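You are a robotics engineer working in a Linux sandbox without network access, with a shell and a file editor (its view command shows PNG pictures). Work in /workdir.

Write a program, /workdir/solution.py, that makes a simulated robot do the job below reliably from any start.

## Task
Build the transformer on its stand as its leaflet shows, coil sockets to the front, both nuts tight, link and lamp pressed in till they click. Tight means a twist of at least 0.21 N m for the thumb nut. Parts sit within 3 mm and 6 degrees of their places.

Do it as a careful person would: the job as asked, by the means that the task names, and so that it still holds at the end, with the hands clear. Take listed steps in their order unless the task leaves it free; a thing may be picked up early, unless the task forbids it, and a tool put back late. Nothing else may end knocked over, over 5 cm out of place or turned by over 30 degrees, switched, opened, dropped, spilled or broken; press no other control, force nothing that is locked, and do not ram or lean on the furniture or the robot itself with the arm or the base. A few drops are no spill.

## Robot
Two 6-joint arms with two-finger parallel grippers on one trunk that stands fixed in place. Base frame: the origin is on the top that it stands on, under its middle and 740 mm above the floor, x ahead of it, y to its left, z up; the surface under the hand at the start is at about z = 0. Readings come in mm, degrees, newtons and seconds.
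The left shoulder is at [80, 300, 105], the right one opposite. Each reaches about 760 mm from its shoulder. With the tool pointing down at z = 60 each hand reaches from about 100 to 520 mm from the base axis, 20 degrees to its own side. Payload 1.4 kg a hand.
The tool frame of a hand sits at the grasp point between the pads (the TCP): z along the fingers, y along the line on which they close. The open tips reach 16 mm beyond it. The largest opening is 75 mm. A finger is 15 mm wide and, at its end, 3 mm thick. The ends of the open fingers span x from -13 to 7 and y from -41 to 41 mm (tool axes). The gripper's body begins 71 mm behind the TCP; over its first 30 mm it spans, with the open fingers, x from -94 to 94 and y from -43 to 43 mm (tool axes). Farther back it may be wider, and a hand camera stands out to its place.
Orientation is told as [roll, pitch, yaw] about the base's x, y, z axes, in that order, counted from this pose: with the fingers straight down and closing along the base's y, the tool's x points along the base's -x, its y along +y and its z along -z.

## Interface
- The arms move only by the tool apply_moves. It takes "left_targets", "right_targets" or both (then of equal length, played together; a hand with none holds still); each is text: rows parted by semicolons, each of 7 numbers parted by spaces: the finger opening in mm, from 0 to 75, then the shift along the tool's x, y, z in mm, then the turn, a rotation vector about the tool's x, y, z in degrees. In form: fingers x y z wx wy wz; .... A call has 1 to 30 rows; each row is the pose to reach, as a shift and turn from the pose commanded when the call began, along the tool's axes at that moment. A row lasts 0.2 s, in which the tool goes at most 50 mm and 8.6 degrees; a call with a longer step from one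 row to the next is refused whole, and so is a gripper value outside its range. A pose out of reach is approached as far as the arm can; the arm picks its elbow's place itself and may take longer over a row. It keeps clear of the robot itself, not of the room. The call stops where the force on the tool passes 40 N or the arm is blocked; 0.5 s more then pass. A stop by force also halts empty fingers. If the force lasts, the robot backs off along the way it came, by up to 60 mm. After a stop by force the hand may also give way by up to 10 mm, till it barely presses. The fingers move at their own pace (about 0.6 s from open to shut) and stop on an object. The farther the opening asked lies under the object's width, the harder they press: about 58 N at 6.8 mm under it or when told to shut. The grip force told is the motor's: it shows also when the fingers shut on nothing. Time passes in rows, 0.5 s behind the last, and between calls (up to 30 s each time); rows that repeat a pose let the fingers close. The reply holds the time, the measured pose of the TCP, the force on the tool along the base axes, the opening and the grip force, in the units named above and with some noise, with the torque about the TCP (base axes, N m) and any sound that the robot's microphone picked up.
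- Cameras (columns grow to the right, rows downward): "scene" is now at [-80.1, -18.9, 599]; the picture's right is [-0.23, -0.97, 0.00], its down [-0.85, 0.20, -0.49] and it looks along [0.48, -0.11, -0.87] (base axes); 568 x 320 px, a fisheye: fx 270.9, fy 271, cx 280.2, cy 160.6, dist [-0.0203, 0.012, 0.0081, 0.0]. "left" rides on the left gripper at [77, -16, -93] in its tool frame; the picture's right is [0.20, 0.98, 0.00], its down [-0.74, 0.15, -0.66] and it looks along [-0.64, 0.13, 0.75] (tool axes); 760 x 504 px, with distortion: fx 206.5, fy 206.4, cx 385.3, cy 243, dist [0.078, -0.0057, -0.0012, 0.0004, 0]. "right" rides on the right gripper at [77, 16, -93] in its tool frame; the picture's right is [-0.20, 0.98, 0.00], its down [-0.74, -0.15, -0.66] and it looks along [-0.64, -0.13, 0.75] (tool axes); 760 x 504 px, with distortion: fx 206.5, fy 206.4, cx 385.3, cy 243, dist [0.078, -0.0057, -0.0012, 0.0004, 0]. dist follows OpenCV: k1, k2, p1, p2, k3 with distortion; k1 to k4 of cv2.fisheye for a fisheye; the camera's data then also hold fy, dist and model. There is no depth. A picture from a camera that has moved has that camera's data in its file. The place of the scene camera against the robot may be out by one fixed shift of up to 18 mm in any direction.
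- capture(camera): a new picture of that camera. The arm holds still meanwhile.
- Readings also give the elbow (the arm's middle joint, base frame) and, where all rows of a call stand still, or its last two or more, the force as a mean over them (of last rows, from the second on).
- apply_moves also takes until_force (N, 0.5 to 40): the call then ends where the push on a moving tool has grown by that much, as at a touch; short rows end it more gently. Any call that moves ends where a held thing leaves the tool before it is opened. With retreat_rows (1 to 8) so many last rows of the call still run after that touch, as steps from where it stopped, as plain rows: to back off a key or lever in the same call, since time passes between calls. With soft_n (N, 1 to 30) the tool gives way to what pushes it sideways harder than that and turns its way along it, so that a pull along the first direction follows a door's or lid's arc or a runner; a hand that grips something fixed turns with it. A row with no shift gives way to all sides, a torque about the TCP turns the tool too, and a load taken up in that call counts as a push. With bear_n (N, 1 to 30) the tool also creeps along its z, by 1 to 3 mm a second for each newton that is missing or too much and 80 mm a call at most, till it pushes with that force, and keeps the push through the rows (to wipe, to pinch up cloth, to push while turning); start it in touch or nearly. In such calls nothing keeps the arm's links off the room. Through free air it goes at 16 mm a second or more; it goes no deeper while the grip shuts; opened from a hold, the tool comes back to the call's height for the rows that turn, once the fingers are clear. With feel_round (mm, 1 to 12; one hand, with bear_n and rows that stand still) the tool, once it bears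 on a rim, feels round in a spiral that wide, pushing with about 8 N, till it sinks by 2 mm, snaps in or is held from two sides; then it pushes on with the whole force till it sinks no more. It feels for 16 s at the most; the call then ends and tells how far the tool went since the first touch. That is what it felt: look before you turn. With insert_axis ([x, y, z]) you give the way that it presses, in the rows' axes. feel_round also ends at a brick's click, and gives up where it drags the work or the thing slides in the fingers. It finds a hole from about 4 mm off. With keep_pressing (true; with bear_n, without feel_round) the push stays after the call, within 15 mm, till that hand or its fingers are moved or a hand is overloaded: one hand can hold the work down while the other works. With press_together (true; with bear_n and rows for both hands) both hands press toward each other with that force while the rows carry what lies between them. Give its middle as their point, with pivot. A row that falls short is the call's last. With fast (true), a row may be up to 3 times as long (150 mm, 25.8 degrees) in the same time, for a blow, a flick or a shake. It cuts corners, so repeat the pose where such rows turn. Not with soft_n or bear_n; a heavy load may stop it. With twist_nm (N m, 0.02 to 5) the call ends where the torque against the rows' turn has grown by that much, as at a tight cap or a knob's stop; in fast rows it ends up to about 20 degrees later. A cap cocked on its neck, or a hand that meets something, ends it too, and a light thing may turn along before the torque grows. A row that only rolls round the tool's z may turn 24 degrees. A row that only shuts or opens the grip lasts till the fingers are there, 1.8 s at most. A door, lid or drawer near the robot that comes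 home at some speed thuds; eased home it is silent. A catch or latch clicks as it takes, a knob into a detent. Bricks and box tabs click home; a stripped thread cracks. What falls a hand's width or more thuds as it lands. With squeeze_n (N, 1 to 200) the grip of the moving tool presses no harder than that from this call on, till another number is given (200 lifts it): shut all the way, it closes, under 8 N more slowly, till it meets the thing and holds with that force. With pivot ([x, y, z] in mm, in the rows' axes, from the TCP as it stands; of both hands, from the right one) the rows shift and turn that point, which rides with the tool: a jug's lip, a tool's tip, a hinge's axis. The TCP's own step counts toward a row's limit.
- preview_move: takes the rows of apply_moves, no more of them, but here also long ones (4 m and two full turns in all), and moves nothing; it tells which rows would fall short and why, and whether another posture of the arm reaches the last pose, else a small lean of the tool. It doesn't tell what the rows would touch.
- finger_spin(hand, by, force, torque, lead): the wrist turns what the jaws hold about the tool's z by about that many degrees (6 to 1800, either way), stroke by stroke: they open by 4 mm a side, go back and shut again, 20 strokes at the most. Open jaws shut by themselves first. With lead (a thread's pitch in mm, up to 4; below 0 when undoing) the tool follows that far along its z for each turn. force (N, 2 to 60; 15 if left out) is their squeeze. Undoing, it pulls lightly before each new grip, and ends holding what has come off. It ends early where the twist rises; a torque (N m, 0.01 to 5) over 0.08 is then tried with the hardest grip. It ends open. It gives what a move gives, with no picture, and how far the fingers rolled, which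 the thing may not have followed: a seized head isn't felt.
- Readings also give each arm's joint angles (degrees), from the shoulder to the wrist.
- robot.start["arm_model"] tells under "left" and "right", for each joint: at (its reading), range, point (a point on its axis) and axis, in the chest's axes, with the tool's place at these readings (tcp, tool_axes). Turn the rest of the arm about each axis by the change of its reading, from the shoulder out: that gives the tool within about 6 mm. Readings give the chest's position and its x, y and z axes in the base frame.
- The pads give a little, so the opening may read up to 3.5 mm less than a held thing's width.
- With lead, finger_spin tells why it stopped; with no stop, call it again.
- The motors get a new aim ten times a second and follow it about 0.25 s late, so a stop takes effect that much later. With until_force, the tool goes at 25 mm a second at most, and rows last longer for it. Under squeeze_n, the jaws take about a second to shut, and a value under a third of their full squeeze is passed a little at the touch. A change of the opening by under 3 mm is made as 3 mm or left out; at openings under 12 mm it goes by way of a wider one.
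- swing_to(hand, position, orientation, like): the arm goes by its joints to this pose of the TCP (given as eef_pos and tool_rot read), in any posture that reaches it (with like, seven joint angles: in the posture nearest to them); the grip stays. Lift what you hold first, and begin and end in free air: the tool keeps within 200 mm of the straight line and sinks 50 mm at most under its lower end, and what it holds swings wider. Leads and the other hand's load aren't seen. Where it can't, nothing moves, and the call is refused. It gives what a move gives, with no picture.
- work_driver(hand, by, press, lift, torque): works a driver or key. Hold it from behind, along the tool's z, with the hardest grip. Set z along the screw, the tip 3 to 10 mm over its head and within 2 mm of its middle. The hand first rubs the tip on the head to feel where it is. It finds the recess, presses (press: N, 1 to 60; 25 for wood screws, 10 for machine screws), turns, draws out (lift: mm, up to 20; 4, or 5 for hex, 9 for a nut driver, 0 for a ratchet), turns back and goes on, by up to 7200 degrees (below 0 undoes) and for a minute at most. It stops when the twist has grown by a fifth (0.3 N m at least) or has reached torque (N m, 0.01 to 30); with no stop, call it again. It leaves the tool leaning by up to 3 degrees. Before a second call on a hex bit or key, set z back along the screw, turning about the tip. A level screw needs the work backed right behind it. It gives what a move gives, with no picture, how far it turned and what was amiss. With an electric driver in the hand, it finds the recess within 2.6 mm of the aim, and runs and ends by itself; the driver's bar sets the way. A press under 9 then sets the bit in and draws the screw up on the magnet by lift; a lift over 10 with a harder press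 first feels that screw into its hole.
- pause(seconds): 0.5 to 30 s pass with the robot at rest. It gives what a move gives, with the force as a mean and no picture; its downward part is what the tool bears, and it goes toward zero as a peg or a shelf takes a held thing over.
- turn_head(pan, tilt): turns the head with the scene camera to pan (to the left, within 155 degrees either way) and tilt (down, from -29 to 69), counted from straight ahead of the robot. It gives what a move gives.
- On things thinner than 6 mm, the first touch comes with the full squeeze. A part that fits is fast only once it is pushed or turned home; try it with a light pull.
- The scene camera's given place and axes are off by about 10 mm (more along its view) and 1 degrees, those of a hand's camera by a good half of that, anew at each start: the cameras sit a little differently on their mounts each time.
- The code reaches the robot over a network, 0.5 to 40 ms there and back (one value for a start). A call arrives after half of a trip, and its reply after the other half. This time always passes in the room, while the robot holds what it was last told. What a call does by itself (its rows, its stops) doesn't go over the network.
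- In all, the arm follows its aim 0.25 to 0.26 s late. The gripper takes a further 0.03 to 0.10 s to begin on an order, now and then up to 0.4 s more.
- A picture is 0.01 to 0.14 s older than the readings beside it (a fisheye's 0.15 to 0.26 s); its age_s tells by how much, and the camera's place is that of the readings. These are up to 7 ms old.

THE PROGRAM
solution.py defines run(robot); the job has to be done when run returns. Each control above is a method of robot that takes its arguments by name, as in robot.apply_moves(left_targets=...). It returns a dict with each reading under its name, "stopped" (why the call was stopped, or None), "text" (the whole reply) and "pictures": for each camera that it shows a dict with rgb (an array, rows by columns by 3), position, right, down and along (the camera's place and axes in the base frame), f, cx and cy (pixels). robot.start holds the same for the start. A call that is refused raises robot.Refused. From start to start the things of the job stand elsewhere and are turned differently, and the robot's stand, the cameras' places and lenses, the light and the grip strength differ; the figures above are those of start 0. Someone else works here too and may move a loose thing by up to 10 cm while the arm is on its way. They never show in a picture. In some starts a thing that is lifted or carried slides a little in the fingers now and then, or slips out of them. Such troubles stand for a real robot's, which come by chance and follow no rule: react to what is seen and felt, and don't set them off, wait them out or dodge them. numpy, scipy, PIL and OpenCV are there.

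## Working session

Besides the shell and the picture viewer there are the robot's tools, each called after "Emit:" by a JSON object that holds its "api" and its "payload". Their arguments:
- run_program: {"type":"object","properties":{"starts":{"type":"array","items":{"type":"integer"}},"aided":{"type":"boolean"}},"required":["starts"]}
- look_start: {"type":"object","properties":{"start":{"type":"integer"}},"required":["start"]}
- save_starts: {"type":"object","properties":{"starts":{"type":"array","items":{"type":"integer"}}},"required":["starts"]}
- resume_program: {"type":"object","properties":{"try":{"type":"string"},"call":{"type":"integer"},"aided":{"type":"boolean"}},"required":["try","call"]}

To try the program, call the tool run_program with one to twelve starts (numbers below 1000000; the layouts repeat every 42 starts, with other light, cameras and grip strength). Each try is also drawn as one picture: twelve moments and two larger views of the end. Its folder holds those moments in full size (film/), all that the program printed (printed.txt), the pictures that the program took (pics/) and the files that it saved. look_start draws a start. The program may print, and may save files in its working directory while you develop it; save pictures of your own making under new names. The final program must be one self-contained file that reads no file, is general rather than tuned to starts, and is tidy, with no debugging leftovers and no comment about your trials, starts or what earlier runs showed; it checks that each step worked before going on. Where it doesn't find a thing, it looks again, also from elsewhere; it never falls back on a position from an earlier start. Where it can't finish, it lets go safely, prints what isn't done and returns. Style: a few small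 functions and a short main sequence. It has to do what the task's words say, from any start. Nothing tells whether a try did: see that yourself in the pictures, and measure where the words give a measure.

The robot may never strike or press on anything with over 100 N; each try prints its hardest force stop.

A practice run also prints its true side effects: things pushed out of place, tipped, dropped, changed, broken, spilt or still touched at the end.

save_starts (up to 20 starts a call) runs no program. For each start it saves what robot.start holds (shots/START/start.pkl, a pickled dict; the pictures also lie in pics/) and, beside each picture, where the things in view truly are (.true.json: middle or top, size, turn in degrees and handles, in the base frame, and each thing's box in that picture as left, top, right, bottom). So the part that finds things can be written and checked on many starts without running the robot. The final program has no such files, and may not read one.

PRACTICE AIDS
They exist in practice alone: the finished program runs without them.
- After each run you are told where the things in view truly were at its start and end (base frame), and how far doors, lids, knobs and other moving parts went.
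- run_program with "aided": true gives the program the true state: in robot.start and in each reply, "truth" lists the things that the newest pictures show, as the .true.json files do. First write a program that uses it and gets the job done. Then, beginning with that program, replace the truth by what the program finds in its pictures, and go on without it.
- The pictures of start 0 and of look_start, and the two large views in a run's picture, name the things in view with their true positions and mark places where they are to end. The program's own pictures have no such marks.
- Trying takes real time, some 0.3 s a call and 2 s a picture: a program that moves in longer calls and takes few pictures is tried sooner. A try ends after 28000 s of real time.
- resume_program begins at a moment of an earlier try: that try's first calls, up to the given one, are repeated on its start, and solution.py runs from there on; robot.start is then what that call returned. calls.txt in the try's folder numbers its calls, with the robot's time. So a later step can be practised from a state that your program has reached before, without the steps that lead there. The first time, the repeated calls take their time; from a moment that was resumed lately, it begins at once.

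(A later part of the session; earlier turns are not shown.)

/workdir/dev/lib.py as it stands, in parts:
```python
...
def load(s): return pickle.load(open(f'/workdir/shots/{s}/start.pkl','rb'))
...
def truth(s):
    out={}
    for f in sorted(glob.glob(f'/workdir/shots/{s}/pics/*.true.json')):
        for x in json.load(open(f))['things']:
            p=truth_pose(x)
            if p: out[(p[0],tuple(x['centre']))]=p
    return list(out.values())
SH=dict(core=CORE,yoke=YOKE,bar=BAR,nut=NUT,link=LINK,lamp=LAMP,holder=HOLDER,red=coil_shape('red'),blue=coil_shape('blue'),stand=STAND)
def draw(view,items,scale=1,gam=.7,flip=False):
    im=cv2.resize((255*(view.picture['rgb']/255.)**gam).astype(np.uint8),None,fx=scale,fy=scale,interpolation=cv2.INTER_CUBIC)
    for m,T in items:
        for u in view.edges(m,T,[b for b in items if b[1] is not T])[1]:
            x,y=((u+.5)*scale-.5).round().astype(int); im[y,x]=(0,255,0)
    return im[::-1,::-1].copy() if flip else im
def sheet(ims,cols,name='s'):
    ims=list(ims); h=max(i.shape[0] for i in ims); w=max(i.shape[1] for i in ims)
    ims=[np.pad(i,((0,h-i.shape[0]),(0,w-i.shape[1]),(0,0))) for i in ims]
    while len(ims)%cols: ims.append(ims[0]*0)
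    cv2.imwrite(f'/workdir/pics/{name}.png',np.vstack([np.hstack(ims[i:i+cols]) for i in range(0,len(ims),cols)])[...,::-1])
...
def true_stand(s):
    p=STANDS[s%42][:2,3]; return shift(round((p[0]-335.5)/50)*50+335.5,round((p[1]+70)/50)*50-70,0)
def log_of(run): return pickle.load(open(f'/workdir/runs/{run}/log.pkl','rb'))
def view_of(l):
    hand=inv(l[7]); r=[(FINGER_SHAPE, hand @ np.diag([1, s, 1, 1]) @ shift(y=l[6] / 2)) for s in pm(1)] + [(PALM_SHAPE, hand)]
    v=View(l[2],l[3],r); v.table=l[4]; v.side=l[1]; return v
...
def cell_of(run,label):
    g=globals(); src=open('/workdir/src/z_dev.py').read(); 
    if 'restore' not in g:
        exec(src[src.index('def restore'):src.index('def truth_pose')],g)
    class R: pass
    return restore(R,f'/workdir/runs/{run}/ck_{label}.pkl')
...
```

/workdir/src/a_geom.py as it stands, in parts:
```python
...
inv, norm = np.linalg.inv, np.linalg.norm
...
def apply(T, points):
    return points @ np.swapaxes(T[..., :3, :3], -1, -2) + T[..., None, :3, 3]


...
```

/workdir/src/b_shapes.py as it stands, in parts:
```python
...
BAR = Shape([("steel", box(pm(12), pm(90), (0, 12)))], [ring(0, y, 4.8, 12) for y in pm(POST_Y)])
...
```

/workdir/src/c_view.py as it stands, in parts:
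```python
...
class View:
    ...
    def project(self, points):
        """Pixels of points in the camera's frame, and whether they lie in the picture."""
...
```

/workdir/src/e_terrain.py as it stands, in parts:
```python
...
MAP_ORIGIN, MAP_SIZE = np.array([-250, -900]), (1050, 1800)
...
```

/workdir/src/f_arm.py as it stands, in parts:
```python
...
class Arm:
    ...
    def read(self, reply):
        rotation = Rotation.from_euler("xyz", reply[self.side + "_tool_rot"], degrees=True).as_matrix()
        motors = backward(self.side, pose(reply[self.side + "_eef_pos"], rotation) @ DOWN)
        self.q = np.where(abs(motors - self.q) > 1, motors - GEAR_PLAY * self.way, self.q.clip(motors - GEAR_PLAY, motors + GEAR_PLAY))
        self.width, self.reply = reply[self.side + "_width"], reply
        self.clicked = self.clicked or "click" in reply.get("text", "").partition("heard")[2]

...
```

```bash
cd /workdir; cat > dev/y2.py <<'E'
exec(open('/workdir/dev/lib.py').read())
L=log_of(sys.argv[1]); on=False; prev=None
for l in L:
    if l[0]=='move': prev=l
    if l[0]=='stroke' and l[1]<80: on=True
    if l[0]=='stroke': print(f"{int(l[1])}:{l[2]}/w{l[4]}/g{prev[9][prev[1]+'_grip_force']}",end=' ')
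    if l[0]=='tight': print('\n',l)
    if l[0]=='width': print('pick',l[1],prev[9][prev[1]+'_grip_force'])
    if l[0]=='plan' and 'nut' in l[1]: print(l)
E
python dev/y2.py 018_start9 | sed 's/\(80:[^ ]* \)\{8\}/../g' ; python dev/y2.py 018_start11 | sed 's/\(80:[^ ]* \)\{8\}/../g'; python dev/y2.py 018_start5 | tail -c 1500
```

```text
pick 19.8 53.0
pick 47.5 53.0
pick 47.5 52.7
pick 47.5 53.0
pick 19.8 52.7
pick 23.4 53.4
('plan', 'left nut', np.float64(20.0), 'right', 0, array([-1.  ,  0.  ,  0.  ,  0.  ,  0.5 , -0.87, -0.  , -6.25, 18.33]), np.float64(0.0), True)
pick 27.0 52.7
('plan', 'left nut', np.float64(18.0), 'right', 0, array([-1.  ,  0.  ,  0.  ,  0.  ,  0.5 , -0.87, -0.  , -6.25, 18.33]), np.float64(0.0), True)
pick 28.8 52.8
......80:0.05/w29.2/g25.8 80:0.1/w27.4/g21.6 80:0.09/w28.1/g23.5 ('plan', 'right nut', np.float64(16.0), 'right', 0, array([-0.87,  0.5 , -0.  ,  0.13,  0.22, -0.97, -2.2 , -3.81, 23.92]), np.float64(0.0), True)
pick 28.1 52.9
......4:0.05/w28.1/g52.7 8:0.01/w28.1/g53.0 12:-0.01/w28.1/g53.4 16:0.0/w28.1/g53.1 20:-0.05/w28.1/g52.9 24:0.02/w28.1/g53.3 28:-0.01/w28.1/g53.2 32:0.03/w28.1/g52.7 36:-0.01/w28.1/g52.3 40:0.04/w28.1/g53.6 44:0.01/w28.1/g52.9 48:-0.01/w28.1/g53.0 52:-0.01/w28.1/g52.9 56:0.01/w28.1/g52.6 60:0.01/w28.1/g53.4 64:0.04/w28.1/g53.0 68:0.05/w28.1/g52.7 72:0.0/w28.1/g53.5 76:0.01/w28.1/g53.0 80:-0.01/w28.1/g53.6 4:0.03/w28.8/g52.9 8:0.0/w28.8/g53.0 12:0.03/w28.8/g53.2 16:-0.01/w28.8/g53.4 20:0.01/w28.8/g52.8 24:0.07/w28.8/g53.0 28:-0.03/w28.8/g53.1 32:-0.01/w28.8/g52.7 36:0.01/w28.8/g53.1 40:0.0/w28.8/g53.4 44:0.01/w28.8/g53.6 48:0.03/w28.8/g53.3 52:0.05/w28.8/g52.9 56:0.03/w28.8/g52.7 60:0.0/w28.8/g53.1 64:0.07/w28.8/g53.0 68:-0.01/w28.8/g53.1 72:0.1/w28.8/g52.9 76:0.15/w28.8/g53.5 
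 ('tight', 'right nut', 0.12, 156)
4:0.02/w28.8/g53.4 8:0.03/w28.8/g53.3 12:0.03/w28.8/g53.4 16:0.06/w28.8/g53.0 20:0.07/w28.8/g53.4 24:0.03/w28.8/g52.5 28:0.02/w28.8/g52.9 32:0.06/w28.8/g53.1 36:0.06/w28.8/g53.0 40:0.11/w28.8/g52.8 44:0.15/w28.8/g52.6 
 ('tight', 'left nut', 0.12, 44)
4:-0.02/w27.7/g53.2 8:-0.15/w27.0/g52.7 12:0.06/w26.6/g53.4 16:0.33/w26.6/g53.0 20:0.35/w26.6/g53.2 24:0.43/w26.6/g53.2 
 ('tight', 'right nut', 0.35, 24)
4:0.12/w28.8/g53.5 8:0.22/w28.8/g53.2 12:0.29/w28.8/g53.0 16:0.25/w28.8/g53.1 20:0.25/w28.8/g53.7 24:0.15/w28.4/g52.7 28:-0.04/w27.7/g52.9 32:-0.13/w27.4/g53.0 36:0.21/w27.0/g52.7 40:0.37/w26.6/g53.0 
 ('tight', 'left nut', 0.35, 40)
4:0.25/w28.8/g52.7 8:0.17/w28.4/g53.2 12:0.04/w28.1/g53.2 16:-0.17/w27.4/g52.7 20:0.15/w27.0/g52.8 24:0.4/w26.6/g53.7 
 ('tight', 'right nut', 0.35, 24)
pick 29.2 52.7
pick 29.2 52.8
pick 19.8 53.8
pick 47.6 54.2
pick 47.8 54.1
pick 19.8 54.3
pick 23.4 53.9
('plan', 'left nut', np.float64(18.0), 'right', 0, array([-0.97,  0.26,  0.  ,  0.07,  0.25, -0.97, -1.14, -4.25, 23.92]), np.float64(0.0), True)
pick 28.3 54.0
......80:0.06/w28.9/g25.8 80:0.1/w27.3/g21.6 80:0.12/w28.1/g25.5 ('plan', 'right nut', np.float64(18.0), 'right', 0, array([-0.87,  0.5 , -0.  ,  0.13,  0.22, -0.97, -2.2 , -3.81, 23.92]), np.float64(0.0), True)
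pick 26.8 53.9
......80:0.11/w27.0/g22.3 80:0.11/w28.1/g25.3 80:0.15/w29.1/g20.6 80:0.38/w27.0/g25.1 4:0.29/w28.6/g54.5 
 ('tight', 'right nut', 0.12, 4)
4:0.05/w28.9/g53.3 8:0.14/w28.9/g54.1 
 ('tight', 'left nut', 0.12, 8)
4:0.34/w28.1/g54.1 8:0.56/w28.1/g53.7 
 ('tight', 'right nut', 0.35, 8)
4:0.2/w28.1/g53.9 8:0.14/w28.1/g53.7 12:0.16/w28.1/g54.1 16:0.22/w28.1/g53.9 20:0.19/w28.1/g53.9 24:0.28/w28.1/g54.6 28:0.18/w28.1/g54.3 32:0.24/w28.1/g54.1 36:0.39/w28.1/g54.6 
 ('tight', 'left nut', 0.35, 36)
4:0.5/w27.8/g53.8 
 ('tight', 'right nut', 0.35, 4)
pick 28.9 54.4
, 'right', 0, array([-0.87,  0.5 ,  0.  ,  0.13,  0.22, -0.97, -2.2 , -3.81, 23.92]), np.float64(0.0), True)
pick 28.8 60.5
80:0.09/w29.2/g22.2 80:0.11/w28.8/g20.9 80:0.08/w27.2/g23.8 80:0.15/w28.4/g20.1 80:0.09/w29.2/g21.2 80:0.13/w28.8/g21.4 80:0.16/w27.2/g23.0 80:0.11/w28.4/g20.6 80:0.06/w29.2/g21.8 80:0.07/w28.8/g21.3 80:0.08/w27.2/g23.1 80:0.07/w28.4/g20.3 80:0.03/w29.2/g21.0 80:0.11/w28.8/g21.3 80:0.12/w27.2/g23.6 80:0.11/w28.4/g20.3 80:0.11/w29.2/g21.5 80:0.07/w28.8/g21.7 80:0.11/w27.2/g22.9 80:0.06/w28.4/g20.2 80:0.05/w29.2/g22.7 80:0.13/w28.8/g20.7 80:0.03/w27.2/g22.8 80:0.02/w28.4/g22.4 80:0.11/w29.2/g23.0 80:0.08/w27.2/g22.2 80:0.18/w28.4/g21.1 80:0.2/w27.2/g21.4 80:0.18/w28.6/g21.7 80:0.22/w28.8/g25.1 80:0.16/w28.8/g22.7 80:0.19/w28.8/g22.0 80:0.18/w28.8/g23.5 80:0.18/w28.8/g23.5 80:0.22/w28.8/g24.4 80:0.16/w28.8/g24.7 80:0.23/w29.0/g22.6 80:0.22/w29.0/g24.5 80:0.19/w29.0/g24.6 80:0.21/w29.0/g24.2 80:0.18/w29.0/g23.6 80:0.22/w29.0/g24.1 80:0.27/w29.0/g25.0 80:0.29/w29.2/g23.1 80:0.28/w29.2/g24.7 80:0.23/w29.2/g24.4 80:0.25/w29.2/g23.8 80:0.27/w29.2/g24.0 80:0.26/w29.2/g24.3 80:0.29/w29.2/g26.0 80:0.27/w29.2/g23.3 80:0.29/w29.2/g24.1 80:0.28/w29.2/g24.2 80:0.25/w29.2/g24.5 80:0.29/w29.2/g24.0 80:0.25/w29.2/g25.0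 80:0.26/w29.2/g23.9 80:0.27/w29.2/g23.1 80:0.32/w29.2/g23.3 80:0.34/w29.2/g25.1 80:0.3/w29.2/g22.8 80:0.33/w29.0/g26.4 80:0.31/w29.2/g22.4 80:0.3/w29.2/g22.6 80:0.35/w29.0/g24.9 80:0.3/w29.0/g25.0 80:0.28/w29.0/g26.3 80:0.31/w29.0/g23.5 80:0.36/w29.0/g27.8 
```

```bash
cd /workdir; for s in 7 9 40 5; do echo == $s; grep -n "clamp" runs/018_start$s/notes.txt | cut -c1-140 | head -16; done; sed -n 108,121p runs/018_start9/notes.txt | cut -c1-150;  sed -n 192,224p runs/018_start9/notes.txt | cut -c1-150
```

```text
== 7
13:find clamp bar 0.28 [ 547.86 -120.56    0.59] 0
15:find clamp bar 0.24 [ 545.31 -118.76   -0.16] 1
17:find clamp bar 0.34 [ 546.65 -121.81   -0.89] 2
25:plan clamp bar 114.0 right 0 [ 1.    0.    0.    0.    0.26 -0.97 -0.   50.6  22.42] -9.999999999999998 True
26:plan clamp bar 129.0 right 0 [ 1.    0.    0.    0.    0.26 -0.97 -0.   50.6  22.42] -9.999999999999998 False
176:plan clamp bar 114.0 right 0 [ 1.    0.    0.    0.    0.26 -0.97 -0.   50.6  22.42] -9.999999999999998 True
178:track clamp bar 0.47 74 0.77 [ 2.08 -0.67  0.01 -0.01  0.   -0.75]
181:track clamp bar 0.1 14 -0.36 [ 0.35  0.03  0.   -0.    0.   -0.26]
182:mishap the clamp bar is not where it was
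184:find clamp bar 0 None 0
186:find clamp bar 0.11 [ 566.74 -115.07    0.03] 0
188:find clamp bar 0.16 [ 564.71 -117.88    1.79] 1
190:find clamp bar 0.21 [ 564.39 -116.56    3.72] 2
191:plan clamp bar inf right 0 [ -1.     0.     0.     0.     0.79  -0.61  -0.   -13.49  16.35] 0.0 True
192:mishap no grip on the clamp bar is within reach
194:find clamp bar 0 None 0
== 9
21:find clamp bar 0.55 [559.58  61.24   0.4 ] 0
31:plan clamp bar 90.0 left 0 [ 1.    0.    0.    0.    0.38 -0.92 -0.   -6.51 21.71] 9.999999999999998 False
32:plan clamp bar inf right 0 [ -1.     0.     0.     0.     0.79  -0.61  -0.   -13.49  16.35] 0.0 False
192:plan clamp bar 90.0 left 0 [-1.    0.    0.   -0.   -0.38 -0.92  0.    6.51 21.71] 9.999999999999998 False
194:track clamp bar 0.38 67 0.64 [2.87 0.11 0.   0.   0.   0.  ]
197:plan clamp bar 110.0 left 0 [ 1.    0.    0.    0.    0.5  -0.87 -0.   -8.5  20.72] 9.999999999999998 False
199:track clamp bar 0.32 60 -0.34 [ 8.13 -0.38 -0.08 -0.01  0.01 -2.02]
200:mishap the clamp bar is not where it was
202:find clamp bar 0 None 0
204:find clamp bar 0.2 [579.38  45.21   0.15] 0
206:find clamp bar 0.25 [581.6   47.04  -0.4 ] 1
208:find clamp bar 0.27 [581.75  44.72  -0.6 ] 2
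209:plan clamp bar inf right 0 [ -1.     0.     0.     0.     0.79  -0.61  -0.   -13.49  16.35] 0.0 True
210:mishap no grip on the clamp bar is within reach
212:find clamp bar 0 None 0
214:find clamp bar 0.08 [575.83  11.38  -0.05] 0
== 40
26:find clamp bar 0.37 [529.97 -35.78  -0.23] 0
32:plan clamp bar 87.0 left 0 [ 1.    0.   -0.   -0.   -0.71 -0.71  0.   42.02 18.02] 0.0 True
33:plan clamp bar 108.0 left 0 [ 1.    0.   -0.   -0.   -0.71 -0.71  0.   42.02 18.02] 0.0 False
== 5
20:find clamp bar 0.28 [588.44 -39.57  -0.18] 0
22:find clamp bar 0.3 [ 584.7  -147.55    1.25] 0
24:find clamp bar 0.24 [593.41  91.95   0.49] 0
26:find clamp bar 0.18 [ 507.28 -150.35   -2.  ] 0
28:find clamp bar 0.21 [ 507.21 -149.84   -1.71] 1
30:find clamp bar 0.37 [ 508.23 -149.79   -2.66] 2
44:plan clamp bar 47.0 right 0 [ 1.    0.    0.    0.    0.5  -0.87 -0.   -8.5  20.72] 0.0 True
199:plan clamp bar 47.0 right 0 [ 1.    0.    0.    0.    0.5  -0.87 -0.   -8.5  20.72] 0.0 True
201:track clamp bar 0.98 216 0.49 [-0.71 -0.53  1.67 -0.05  0.05 -0.51]
204:track clamp bar 0.76 168 0.44 [ 0.04  0.01  0.14 -0.03  0.02 -0.09]
226:inserted clamp bar 0
228:track clamp bar 0.78 169 0.54 [ 0.25  0.08  0.12 -0.03  0.    0.13]
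229:seated clamp bar [ 0.41 -0.23 -0.88 -0.05  0.13  0.  ]
230:ck clamp 245
look 30 left 0.57 525 fix [-0.09 -0.   -0.02]
track blue coil 0.54 117 0.9 [ 0.5   0.01  0.43  0.1   0.12 -0.05]
settle 0 [ 0.21 -1.21  0.96]
look 31 left 0.55 478 fix [-0.07 -0.   -0.14]
track blue coil 0.51 113 0.88 [ 0.36  0.05  0.09  0.    0.05 -0.03]
settle 0 [ 0.69 -0.07 -0.42]
settle 0 [-0.48 -0.16 -1.  ]
width 47.5
grip 0.54 [ 0.57 -0.67 -0.63 -0.23 -0.26 -0.2 ]
look 32 left 0.61 580 fix [0.32 0.8  0.24]
! ['stopped in row 11 (left hand): the held thing left the tool; the commanded pose is now the measured one']
mishap the left arm was stopped: stopped in row 11 (left hand): the held thing left the tool; the commanded pose is now the measured one
ck mishap129 129
find blue coil 0 None 0
plan clamp bar 90.0 left 0 [-1.    0.    0.   -0.   -0.38 -0.92  0.    6.51 21.71] 9.999999999999998 False
look 46 left 0.30 70 fix [0. 0. 0.]
track clamp bar 0.38 67 0.64 [2.87 0.11 0.   0.   0.   0.  ]
mishap something is in the left hand's way
ck mishap212 212
plan clamp bar 110.0 left 0 [ 1.    0.    0.    0.    0.5  -0.87 -0.   -8.5  20.72] 9.999999999999998 False
look 47 left 0.27 78 fix [0. 0. 0.]
track clamp bar 0.32 60 -0.34 [ 8.13 -0.38 -0.08 -0.01  0.01 -2.02]
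mishap the clamp bar is not where it was
ck mishap215 215
find clamp bar 0 None 0
look 48 left 0.00 0 fix [0. 0. 0.]
find clamp bar 0.2 [579.38  45.21   0.15] 0
look 49 left 0.00 0 fix [0. 0. 0.]
find clamp bar 0.25 [581.6   47.04  -0.4 ] 1
look 50 right 0.00 0 fix [0. 0. 0.]
find clamp bar 0.27 [581.75  44.72  -0.6 ] 2
plan clamp bar inf right 0 [ -1.     0.     0.     0.     0.79  -0.61  -0.   -13.49  16.35] 0.0 True
mishap no grip on the clamp bar is within reach
ck mishap223 223
find clamp bar 0 None 0
look 51 left 0.42 45 fix [0. 0. 0.]
find clamp bar 0.08 [575.83  11.38  -0.05] 0
look 52 left 0.30 106 fix [0. 0. 0.]
find clamp bar 0.19 [579.17  45.53   0.09] 0
look 53 left 0.35 157 fix [0. 0. 0.]
find clamp bar 0.18 [578.89  45.3    0.48] 1
look 54 left 0.71 8 fix [0. 0. 0.]
find clamp bar 0.37 [ 462.57 -132.89   -0.88] 0
plan clamp bar 50.0 right 0 [-1.    0.    0.    0.    0.38 -0.92 -0.   -5.55 19.4 ] 0.0 True
look 55 right 0.51 449 fix [ 0.08 -0.13 -0.03]
track clamp bar 0.75 144 0.75 [ 0.2   6.34  0.19 -0.02 -0.04  0.08]
settle 1 [ 0.25  0.26 -0.86]
```

```bash
cd /workdir; cat dev/w2.py; cat > dev/y3.py <<'E'
exec(open('/workdir/dev/lib.py').read())
ims=[]
for run,k in (('018_start7',27),('018_start9',46),('018_start9',49),('018_start40',9)):
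    L=[l for l in log_of(run) if l[0]=='look']
    if run=='018_start7': k=[i for i,l in enumerate(L) if dict(l[12]).get('yoke') is not None and dict(l[12])['yoke'][2,3]>50][1]
    l=L[k]; v=view_of(l); d=dict(l[12]); T=d.get('clamp bar')
    if T is None: T=[dict(m[12]).get('clamp bar') for m in L[k:] if dict(m[12]).get('clamp bar') is not None][0]
    ims.append(draw(v,[(BAR,T)]))
sheet(ims,2)
E
python dev/y3.py
```

```text
from lib import *
ims=[]
for s in map(int,sys.argv[1:]):
    S=true_stand(s); im=np.full((560,860,3),235,np.uint8)
    px=lambda P:np.int32(np.c_[260-P[:,1],600-P[:,0]]*8)
    g=robot_ground({'left':EYE,'right':EYE}); 
    for i,j in np.argwhere(g[::3,::3]>0)*3:
        x,y=i-250,j-900
        if 40<x<600 and -600<y<260: im[600-x-2:600-x+1,260-y:260-y+3]=120 if g[i,j]>30 else 190
    col=dict(core=(60,60,60),yoke=(90,90,90),bar=(150,150,170),nut=(180,140,0),link=(240,200,0),lamp=(255,120,255),holder=(200,150,100),red=(220,0,0),blue=(0,0,220),stand=(60,120,80))
    for k,T in [('stand',S)]+truth(s):
        for _,c in SH[k].solids: cv2.fillConvexPoly(im,cv2.convexHull(px(apply(T,c))),col[k],cv2.LINE_AA,3)
    cv2.line(im,(int(260-S[1,3]-170),int(600-S[0,3]-189)),(int(260-S[1,3]+170),int(600-S[0,3]-189)),(0,0,0),2)
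    cv2.putText(im,str(s),(10,50),0,1.6,(0,0,0),3); ims.append(cv2.resize(im,None,fx=.55,fy=.55,interpolation=cv2.INTER_AREA))
sheet(ims,4)
```

View /workdir/pics/s.png

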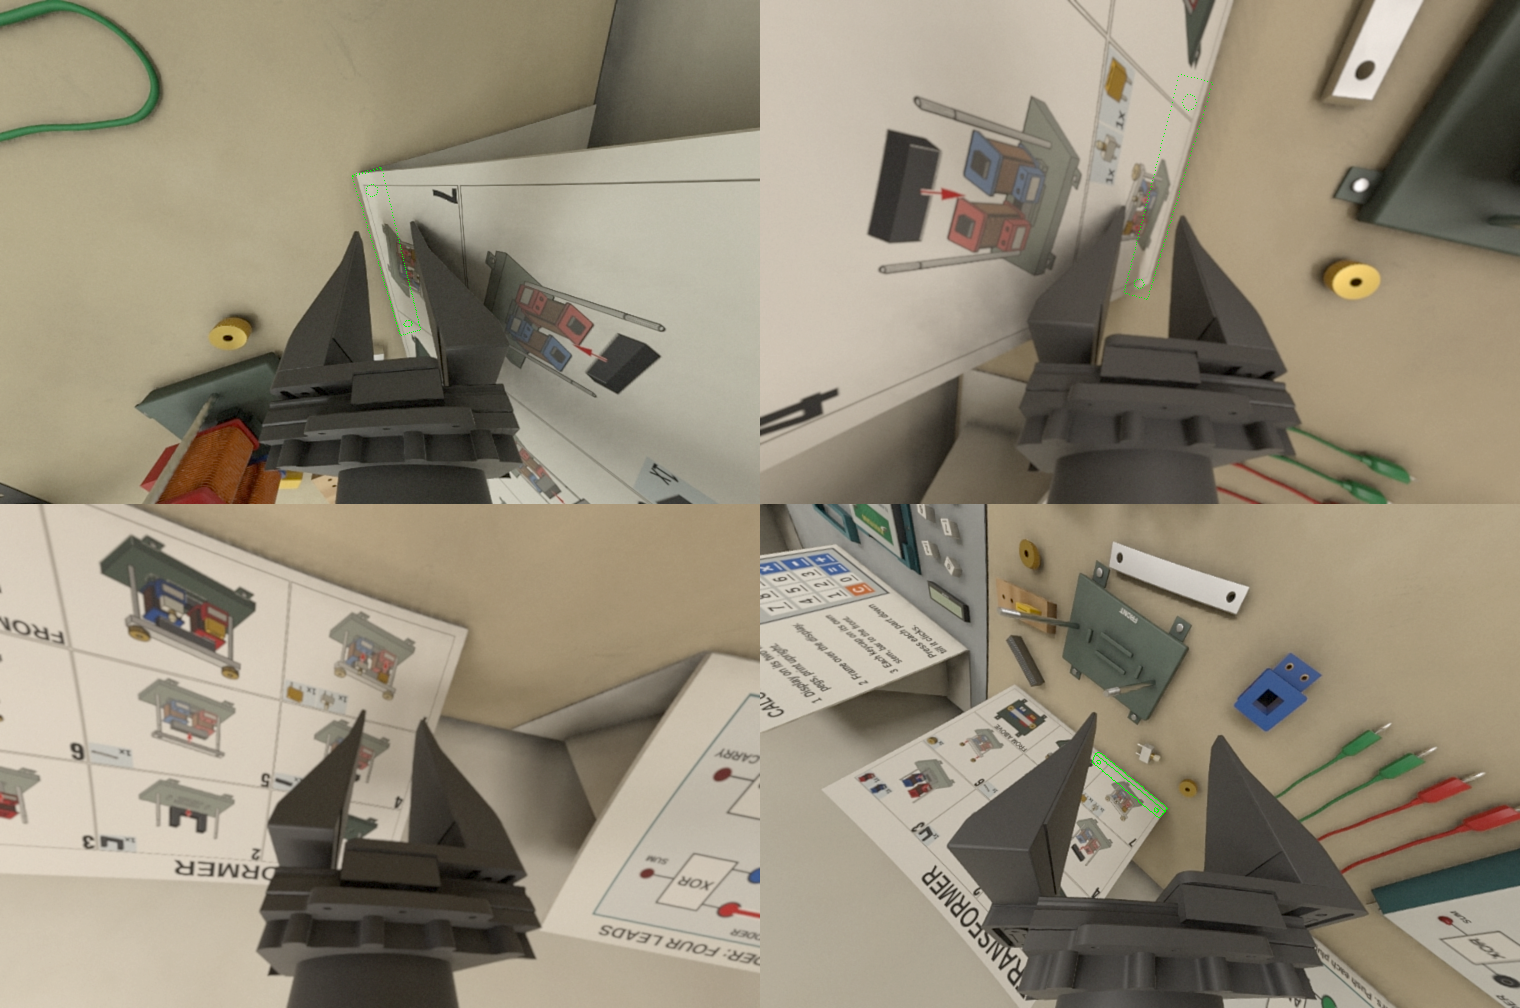

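```bash
cd /workdir; cat > dev/y4.py <<'E'
exec(open('/workdir/dev/lib.py').read())
rows=[]
for s in range(42):
    S=true_stand(s); th={}
    for f in sorted(glob.glob(f'/workdir/shots/{s}/pics/*.true.json')):
        for x in json.load(open(f))['things']: th[x['name']]=x
    b={n:(np.array(x['centre'])-S[:3,3],x['size'],x['yaw']) for n,x in th.items() if 'leaflet' in n or 'chart' in n}
    P=[(k,apply(T,SH[k].corners)-S[:3,3]) for k,T in truth(s)]
    far=max(P,key=lambda p:p[1][:,0].max()); c=max(P,key=lambda p:p[1][:,0].mean())
    print(s,int(S[1,3]),' '.join(f"{n.split()[0][:5]} {v[0][:2].round().astype(int)} {v[2]:.0f}" for n,v in b.items()),'| far',far[0],far[1][far[1][:,0].argmax(),:2].round(), 'mid',c[0],c[1].mean(0)[0].round())
print({n:v[1] for n,v in b.items()})
ims=[]
for r in (9,7,40,5,36,11):
    c=cell_of(f'018_start{r}','survey'); im=np.dstack([c.ground.clip(0,60)*4,c.litter*200,c.bare*90]).astype(np.uint8)
    for t in c.things:
        if t.pose is not None: cv2.polylines(im,[cv2.convexHull(np.int32(apply(t.pose,t.shape.corners)[:,1::-1]-MAP_ORIGIN[::-1]))],True,(255,255,255),2)
    ims.append(cv2.resize(im[::-1,::-1][50:800,350:1650],None,fx=.4,fy=.4,interpolation=cv2.INTER_AREA))
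sheet(ims,3)
E
python dev/y4.py
```

```text
0 -70  | far yoke [ 167. -140.] mid yoke 140.0
1 -270  | far bar [152. 131.] mid bar 134.0
2 -70  | far bar [180.  82.] mid bar 142.0
3 -70  | far bar [ 184. -213.] mid nut 146.0
4 -70  | far core [158. 125.] mid bar 136.0
5 -70  | far yoke [ 238. -242.] mid yoke 192.0
6 -270 trans [286  27] -89 half [294 580] -90 | far yoke [ 170. -157.] mid bar 138.0
7 -270 half [294 580] -90 trans [292  40] -90 | far bar [175.  52.] mid bar 140.0
8 -70  | far bar [158. -95.] mid bar 136.0
9 -70  | far yoke [ 194. -272.] mid yoke 148.0
10 -270  | far bar [176. -62.] mid bar 132.0
11 -120  | far yoke [ 166. -150.] mid nut 144.0
12 -120  | far bar [ 182. -110.] mid bar 134.0
13 -70  | far yoke [ 171. -202.] mid lamp 135.0
14 -170 half [294 580] -90 | far yoke [ 178. -149.] mid yoke 140.0
15 -70  | far core [179. 237.] mid core 132.0
16 -70  | far lamp [ 229. -264.] mid lamp 213.0
17 -70  | far yoke [ 180. -182.] mid yoke 138.0
18 -170 half [294 580] -90 | far bar [ 175. -181.] mid bar 148.0
19 -170 trans [284 -52] -89 | far core [185. 253.] mid core 140.0
20 -70  | far bar [157. 178.] mid bar 126.0
21 -70  | far yoke [ 181. -263.] mid bar 136.0
22 -70  | far yoke [ 212. -225.] mid yoke 168.0
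23 -70  | far bar [178. 109.] mid yoke 148.0
24 -70  | far lamp [138. -33.] mid yoke 123.0
25 -70  | far holder [ 162. -222.] mid holder 120.0
26 -170  | far yoke [ 159. -234.] mid yoke 124.0
27 -70  | far bar [163.  58.] mid yoke 136.0
28 -70  | far holder [ 168. -216.] mid link 145.0
29 -120  | far bar [ 157. -140.] mid bar 120.0
30 -120  | far bar [185.  80.] mid bar 147.0
31 -70  | far bar [148.  88.] mid bar 136.0
32 -70  | far bar [171. 196.] mid bar 158.0
33 -70  | far yoke [ 159. -233.] mid nut 141.0
34 -70  | far bar [164.  98.] mid bar 150.0
35 -70  | far yoke [ 153. -306.] mid bar 126.0
36 -270  | far yoke [ 179. -127.] mid yoke 138.0
37 -70  | far bar [149. 116.] mid bar 134.0
38 -70  | far bar [158. -36.] mid bar 121.0
39 -70  | far bar [153. 201.] mid bar 130.0
40 -170  | far yoke [ 153. -144.] mid yoke 120.0
41 -70  | far yoke [ 206. -255.] mid yoke 161.0
{}
```

View /workdir/pics/s.png

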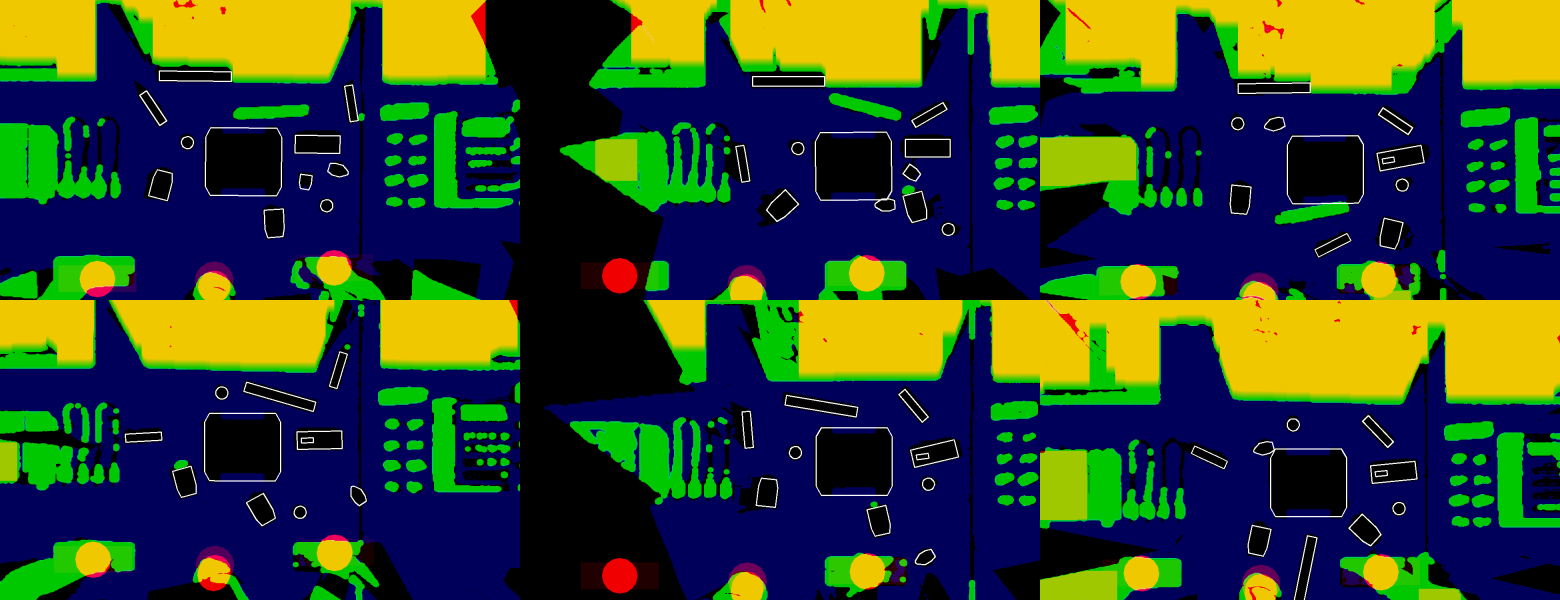

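```bash
cd /workdir; awk '/ck blue/{f=1} /ck clamp/{f=0} f' runs/018_start11/notes.txt | cut -c1-120 | grep -v ^settle| sed -n 1,75p; grep "track lamp" runs/018_start11/notes.txt
```

```text
track blue coil 0.65 185 0.93 [-0.5   0.06 -0.18  0.35  0.11 -0.28]
look 31 right 0.55 241 fix [-0.14  0.1   0.06]
track blue coil 0.64 184 0.93 [-0.08  0.25 -0.08  0.16  0.15  0.12]
width 47.8
grip 0.54 [-0.1  -0.1  -0.51  0.17 -0.15  0.21]
look 32 right 0.49 250 fix [ 0.95  0.4  -0.75]
suits 5.670046040799738
grip 0.54 [ 0.24 -0.1  -0.01 -0.06 -0.03  0.29]
look 33 right 0.55 256 fix [ 0.1  -0.18 -0.35]
track core 0.62 23 0.83 [-0.07  0.   -0.    0.01 -0.01 -0.06]
miss [-1.43 -0.69  8.48 -1.49 -0.69  8.39]
grip 0.54 [ 0.09 -0.03 -0.15  0.08  0.04  0.07]
look 34 right 0.55 252 fix [ 0.42 -0.73 -0.56]
track core 0.34 12 0.83 [-0.01 -0.   -0.   -0.    0.02 -0.01]
miss [ 1.15 -0.51 -0.32  1.06 -0.52 -0.4 ]
lower 53.3 0 [-0.25 -0.35 53.34]
lower 47.3 0 [-0.09 -0.58 45.33]
lower 41.3 0 [-0.03 -0.3  41.53]
lower 35.3 0 [-0.05 -0.6  35.33]
lower 29.3 0 [-0.12 -0.43 29.43]
lower 23.3 0 [-0.11 -0.63 23.63]
lower 17.3 0 [-0.11 -0.7  17.74]
lower 11.3 0 [-0.47 -0.75 12.24]
lower 5.7 0 [-0.53 -0.74  7.94]
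lower 1.4 0 [-0.45 -0.75  3.25]
lower -2.0 0 [-0.26 -0.86  0.35]
inserted blue coil 0
look 35 right 0.61 357 fix [ 0.17 -0.34 -0.29]
track blue coil 0.57 141 0.92 [-0.12  0.1  -0.09  0.31 -0.11  0.29]
seated blue coil [-0.18 -0.97  0.57  0.13 -0.17 -0.16]
ck blue 163
plan yoke 14.0 right 0 [-1.    0.    0.    0.    0.26 -0.97 -0.   -2.72 20.14] 0.0 True
look 36 right 0.47 166 fix [-0.01 -0.06 -0.03]
track yoke 0.81 79 0.92 [ 0.36 -0.33 -0.   -0.02 -0.01 -0.08]
look 37 right 0.52 111 fix [ 0.02 -0.25 -0.07]
track yoke 0.81 80 0.97 [-0.14  0.16  0.11  0.02 -0.06  0.02]
width 19.8
grip 0.8 [-0.63 -0.02 -0.4   0.11 -0.12 -0.28]
look 38 right 0.46 150 fix [-0.11 -0.35 -0.61]
suits 3.942957726511734
grip 0.67 [ 0.31  0.03 -0.14 -0.04 -0.23 -0.02]
look 39 right 0.55 352 fix [ 0.01  0.13 -0.59]
track core 0.66 12 -0.16 [-0.03 -0.39 -0.02  0.47 -0.03 -0.02]
miss [-0.14  1.51  7.62 -0.2   1.51  7.52]
grip 0.59 [ 0.09  0.09 -0.12  0.03  0.06 -0.01]
look 40 right 0.54 339 fix [ 0.08 -0.27 -0.67]
track core 0.66 9 -0.39 [-0.24 -0.05 -0.    0.05 -0.21 -0.14]
miss [ 1.14 -0.86  0.17  0.91 -0.86  0.27]
lower 3.4 0 [-0.46 -0.22  3.41]
lower -2.0 0 [ 1.38  0.59 -0.1 ]
grip 0.68 [-0.29 -0.06  0.2  -0.18 -0.03  0.05]
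look 41 right 0.54 338 fix [ 0.34 -0.62 -0.56]
track core 0.88 7 -0.31 [-0.24 -0.25 -0.02  0.31 -0.22 -0.16]
miss [-0.43 -0.87  0.73 -0.46 -0.87  0.65]
grip 0.63 [ 0.73  0.02 -0.09  0.01 -0.42 -0.07]
look 42 right 0.53 337 fix [ 0.52 -0.52 -0.4 ]
track core 0.65 6 -0.33 [-0.24 -0.21 -0.01  0.25 -0.22 -0.18]
miss [-0.62 -0.25  0.25 -0.7  -0.25  0.47]
lower 3.1 0 [ 0.41 -0.01  3.14]
lower -2.0 0 [ 0.24  0.88 -0.26]
grip 0.61 [ 0.68 -0.01 -0.11  0.06 -0.51 -0.03]
look 43 right 0.54 341 fix [ 0.4  -0.62 -0.78]
track core 0.26 2 -0.17 [-0.05 -0.28 -0.02  0.35 -0.05 -0.01]
miss [-1.52 -0.76  0.82 -1.55 -0.76  1.23]
grip 0.54 [ 0.8   0.11 -0.24 -0.   -0.37  0.06]
look 44 right 0.53 337 fix [ 0.15 -0.33 -0.53]
track core 0.79 16 -0.35 [-0.28 -0.35 -0.02  0.42 -0.25 -0.19]
miss [ 0.6  -0.05  0.07  0.65 -0.05  0.34]
lower 3.0 0 [0.3  0.31 2.99]
lower -2.0 0 [0.62 0.49 0.59]
inserted yoke 2
look 45 right 0.56 368 fix [ 0.22 -0.48 -0.25]
track yoke 0.74 73 0.46 [ 0.21  1.1  -0.23 -0.2  -0.02 -0.17]
seated yoke [ 0.99  1.41  0.46 -0.12 -0.15 -0.21]
ck yoke 218
track lamp 0.67 65 0.19 [ 0.17 -0.07  0.38 -0.08  0.15 -0.01]
track lamp 0.56 48 0.03 [-0.04 -0.05 -0.13 -0.05 -0.18  0.08]
track lamp 0.69 66 0.21 [0.19 0.19 0.53 0.18 0.24 0.02]
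track lamp 0.58 48 0.04 [-0.08  0.07 -0.34 -0.07 -0.31  0.  ]
track lamp 0.69 66 0.21 [-0.08  0.21  0.01  0.29  0.03 -0.03]
track lamp 0.58 48 0.05 [-0.12  0.17 -0.25  0.02 -0.3  -0.08]
track lamp 0.66 64 0.2 [ 0.34 -0.06  0.68 -0.01  0.23  0.01]
track lamp 0.56 47 0.06 [-0.09 -0.18 -0.27  0.25 -0.24 -0.02]
```

```bash
cd /workdir; cat > dev/y5.py <<'E'
exec(open('/workdir/dev/lib.py').read())
import os
class Plan: pass
out=[]
for d in sorted(glob.glob('/workdir/runs/01[0-8]*')):
    try: L=log_of(os.path.basename(d))
    except Exception as e: continue
    s=int(d.split('start')[1]); tr=[]
    for f in sorted(glob.glob(f'/workdir/shots/{s%42}/pics/*.true.json')):
        tr+=[x for x in json.load(open(f))['things'] if 'nut' in x['name']]
    prev=None; seen=set()
    for l in L:
        if l[0]=='move': prev=l
        if l[0]=='width' and 25<l[1]<30 and prev[7][2,3]<40:
            T=prev[7]; c=[x for x in tr if norm(np.array(x['centre'][:2])-T[:2,3])<45]
            if c and tuple(c[0]['centre']) not in seen:
                seen.add(tuple(c[0]['centre']))
                a=np.degrees(np.arctan2(T[1,1],T[0,1]))-c[0]['yaw']; out.append((a,l[1],d[-12:]))
for a,w,d in sorted(out,key=lambda o:o[0]%60): print(round(a%60),round(a%45),round(a%36),round(a%30),w,d)
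E
python dev/y5.py; python - <<'E'
import cv2,glob
import numpy as np
import pickle,sys
sys.argv=['']
exec(open('/workdir/dev/lib.py').read())
L=[l for l in log_of('018_start5') if l[0]=='look']
ims=[]
for k in (62,63,73,74):
    l=L[k]; v=view_of(l); T=dict(l[12])['left nut' if k<66 else 'right nut']; uv=v.project(apply(inv(v.pose),T[None,:3,3]))[0][0].astype(int)
    ims.append(cv2.resize(l[2]['rgb'][uv[1]-50:uv[1]+50,uv[0]-50:uv[0]+50],None,fx=4,fy=4,interpolation=cv2.INTER_CUBIC))
sheet(ims,4)
E
```

```text
0 30 12 0 27.1 /016_start36
0 0 0 0 28.8 /017_start36
0 30 12 0 27.1 /017_start40
21 21 21 21 26.8 /018_start11
24 24 24 24 27.0 s/018_start9
27 12 3 27 28.1 s/018_start9
50 35 26 20 28.3 /018_start11
60 45 36 30 28.8 /014_start36
```

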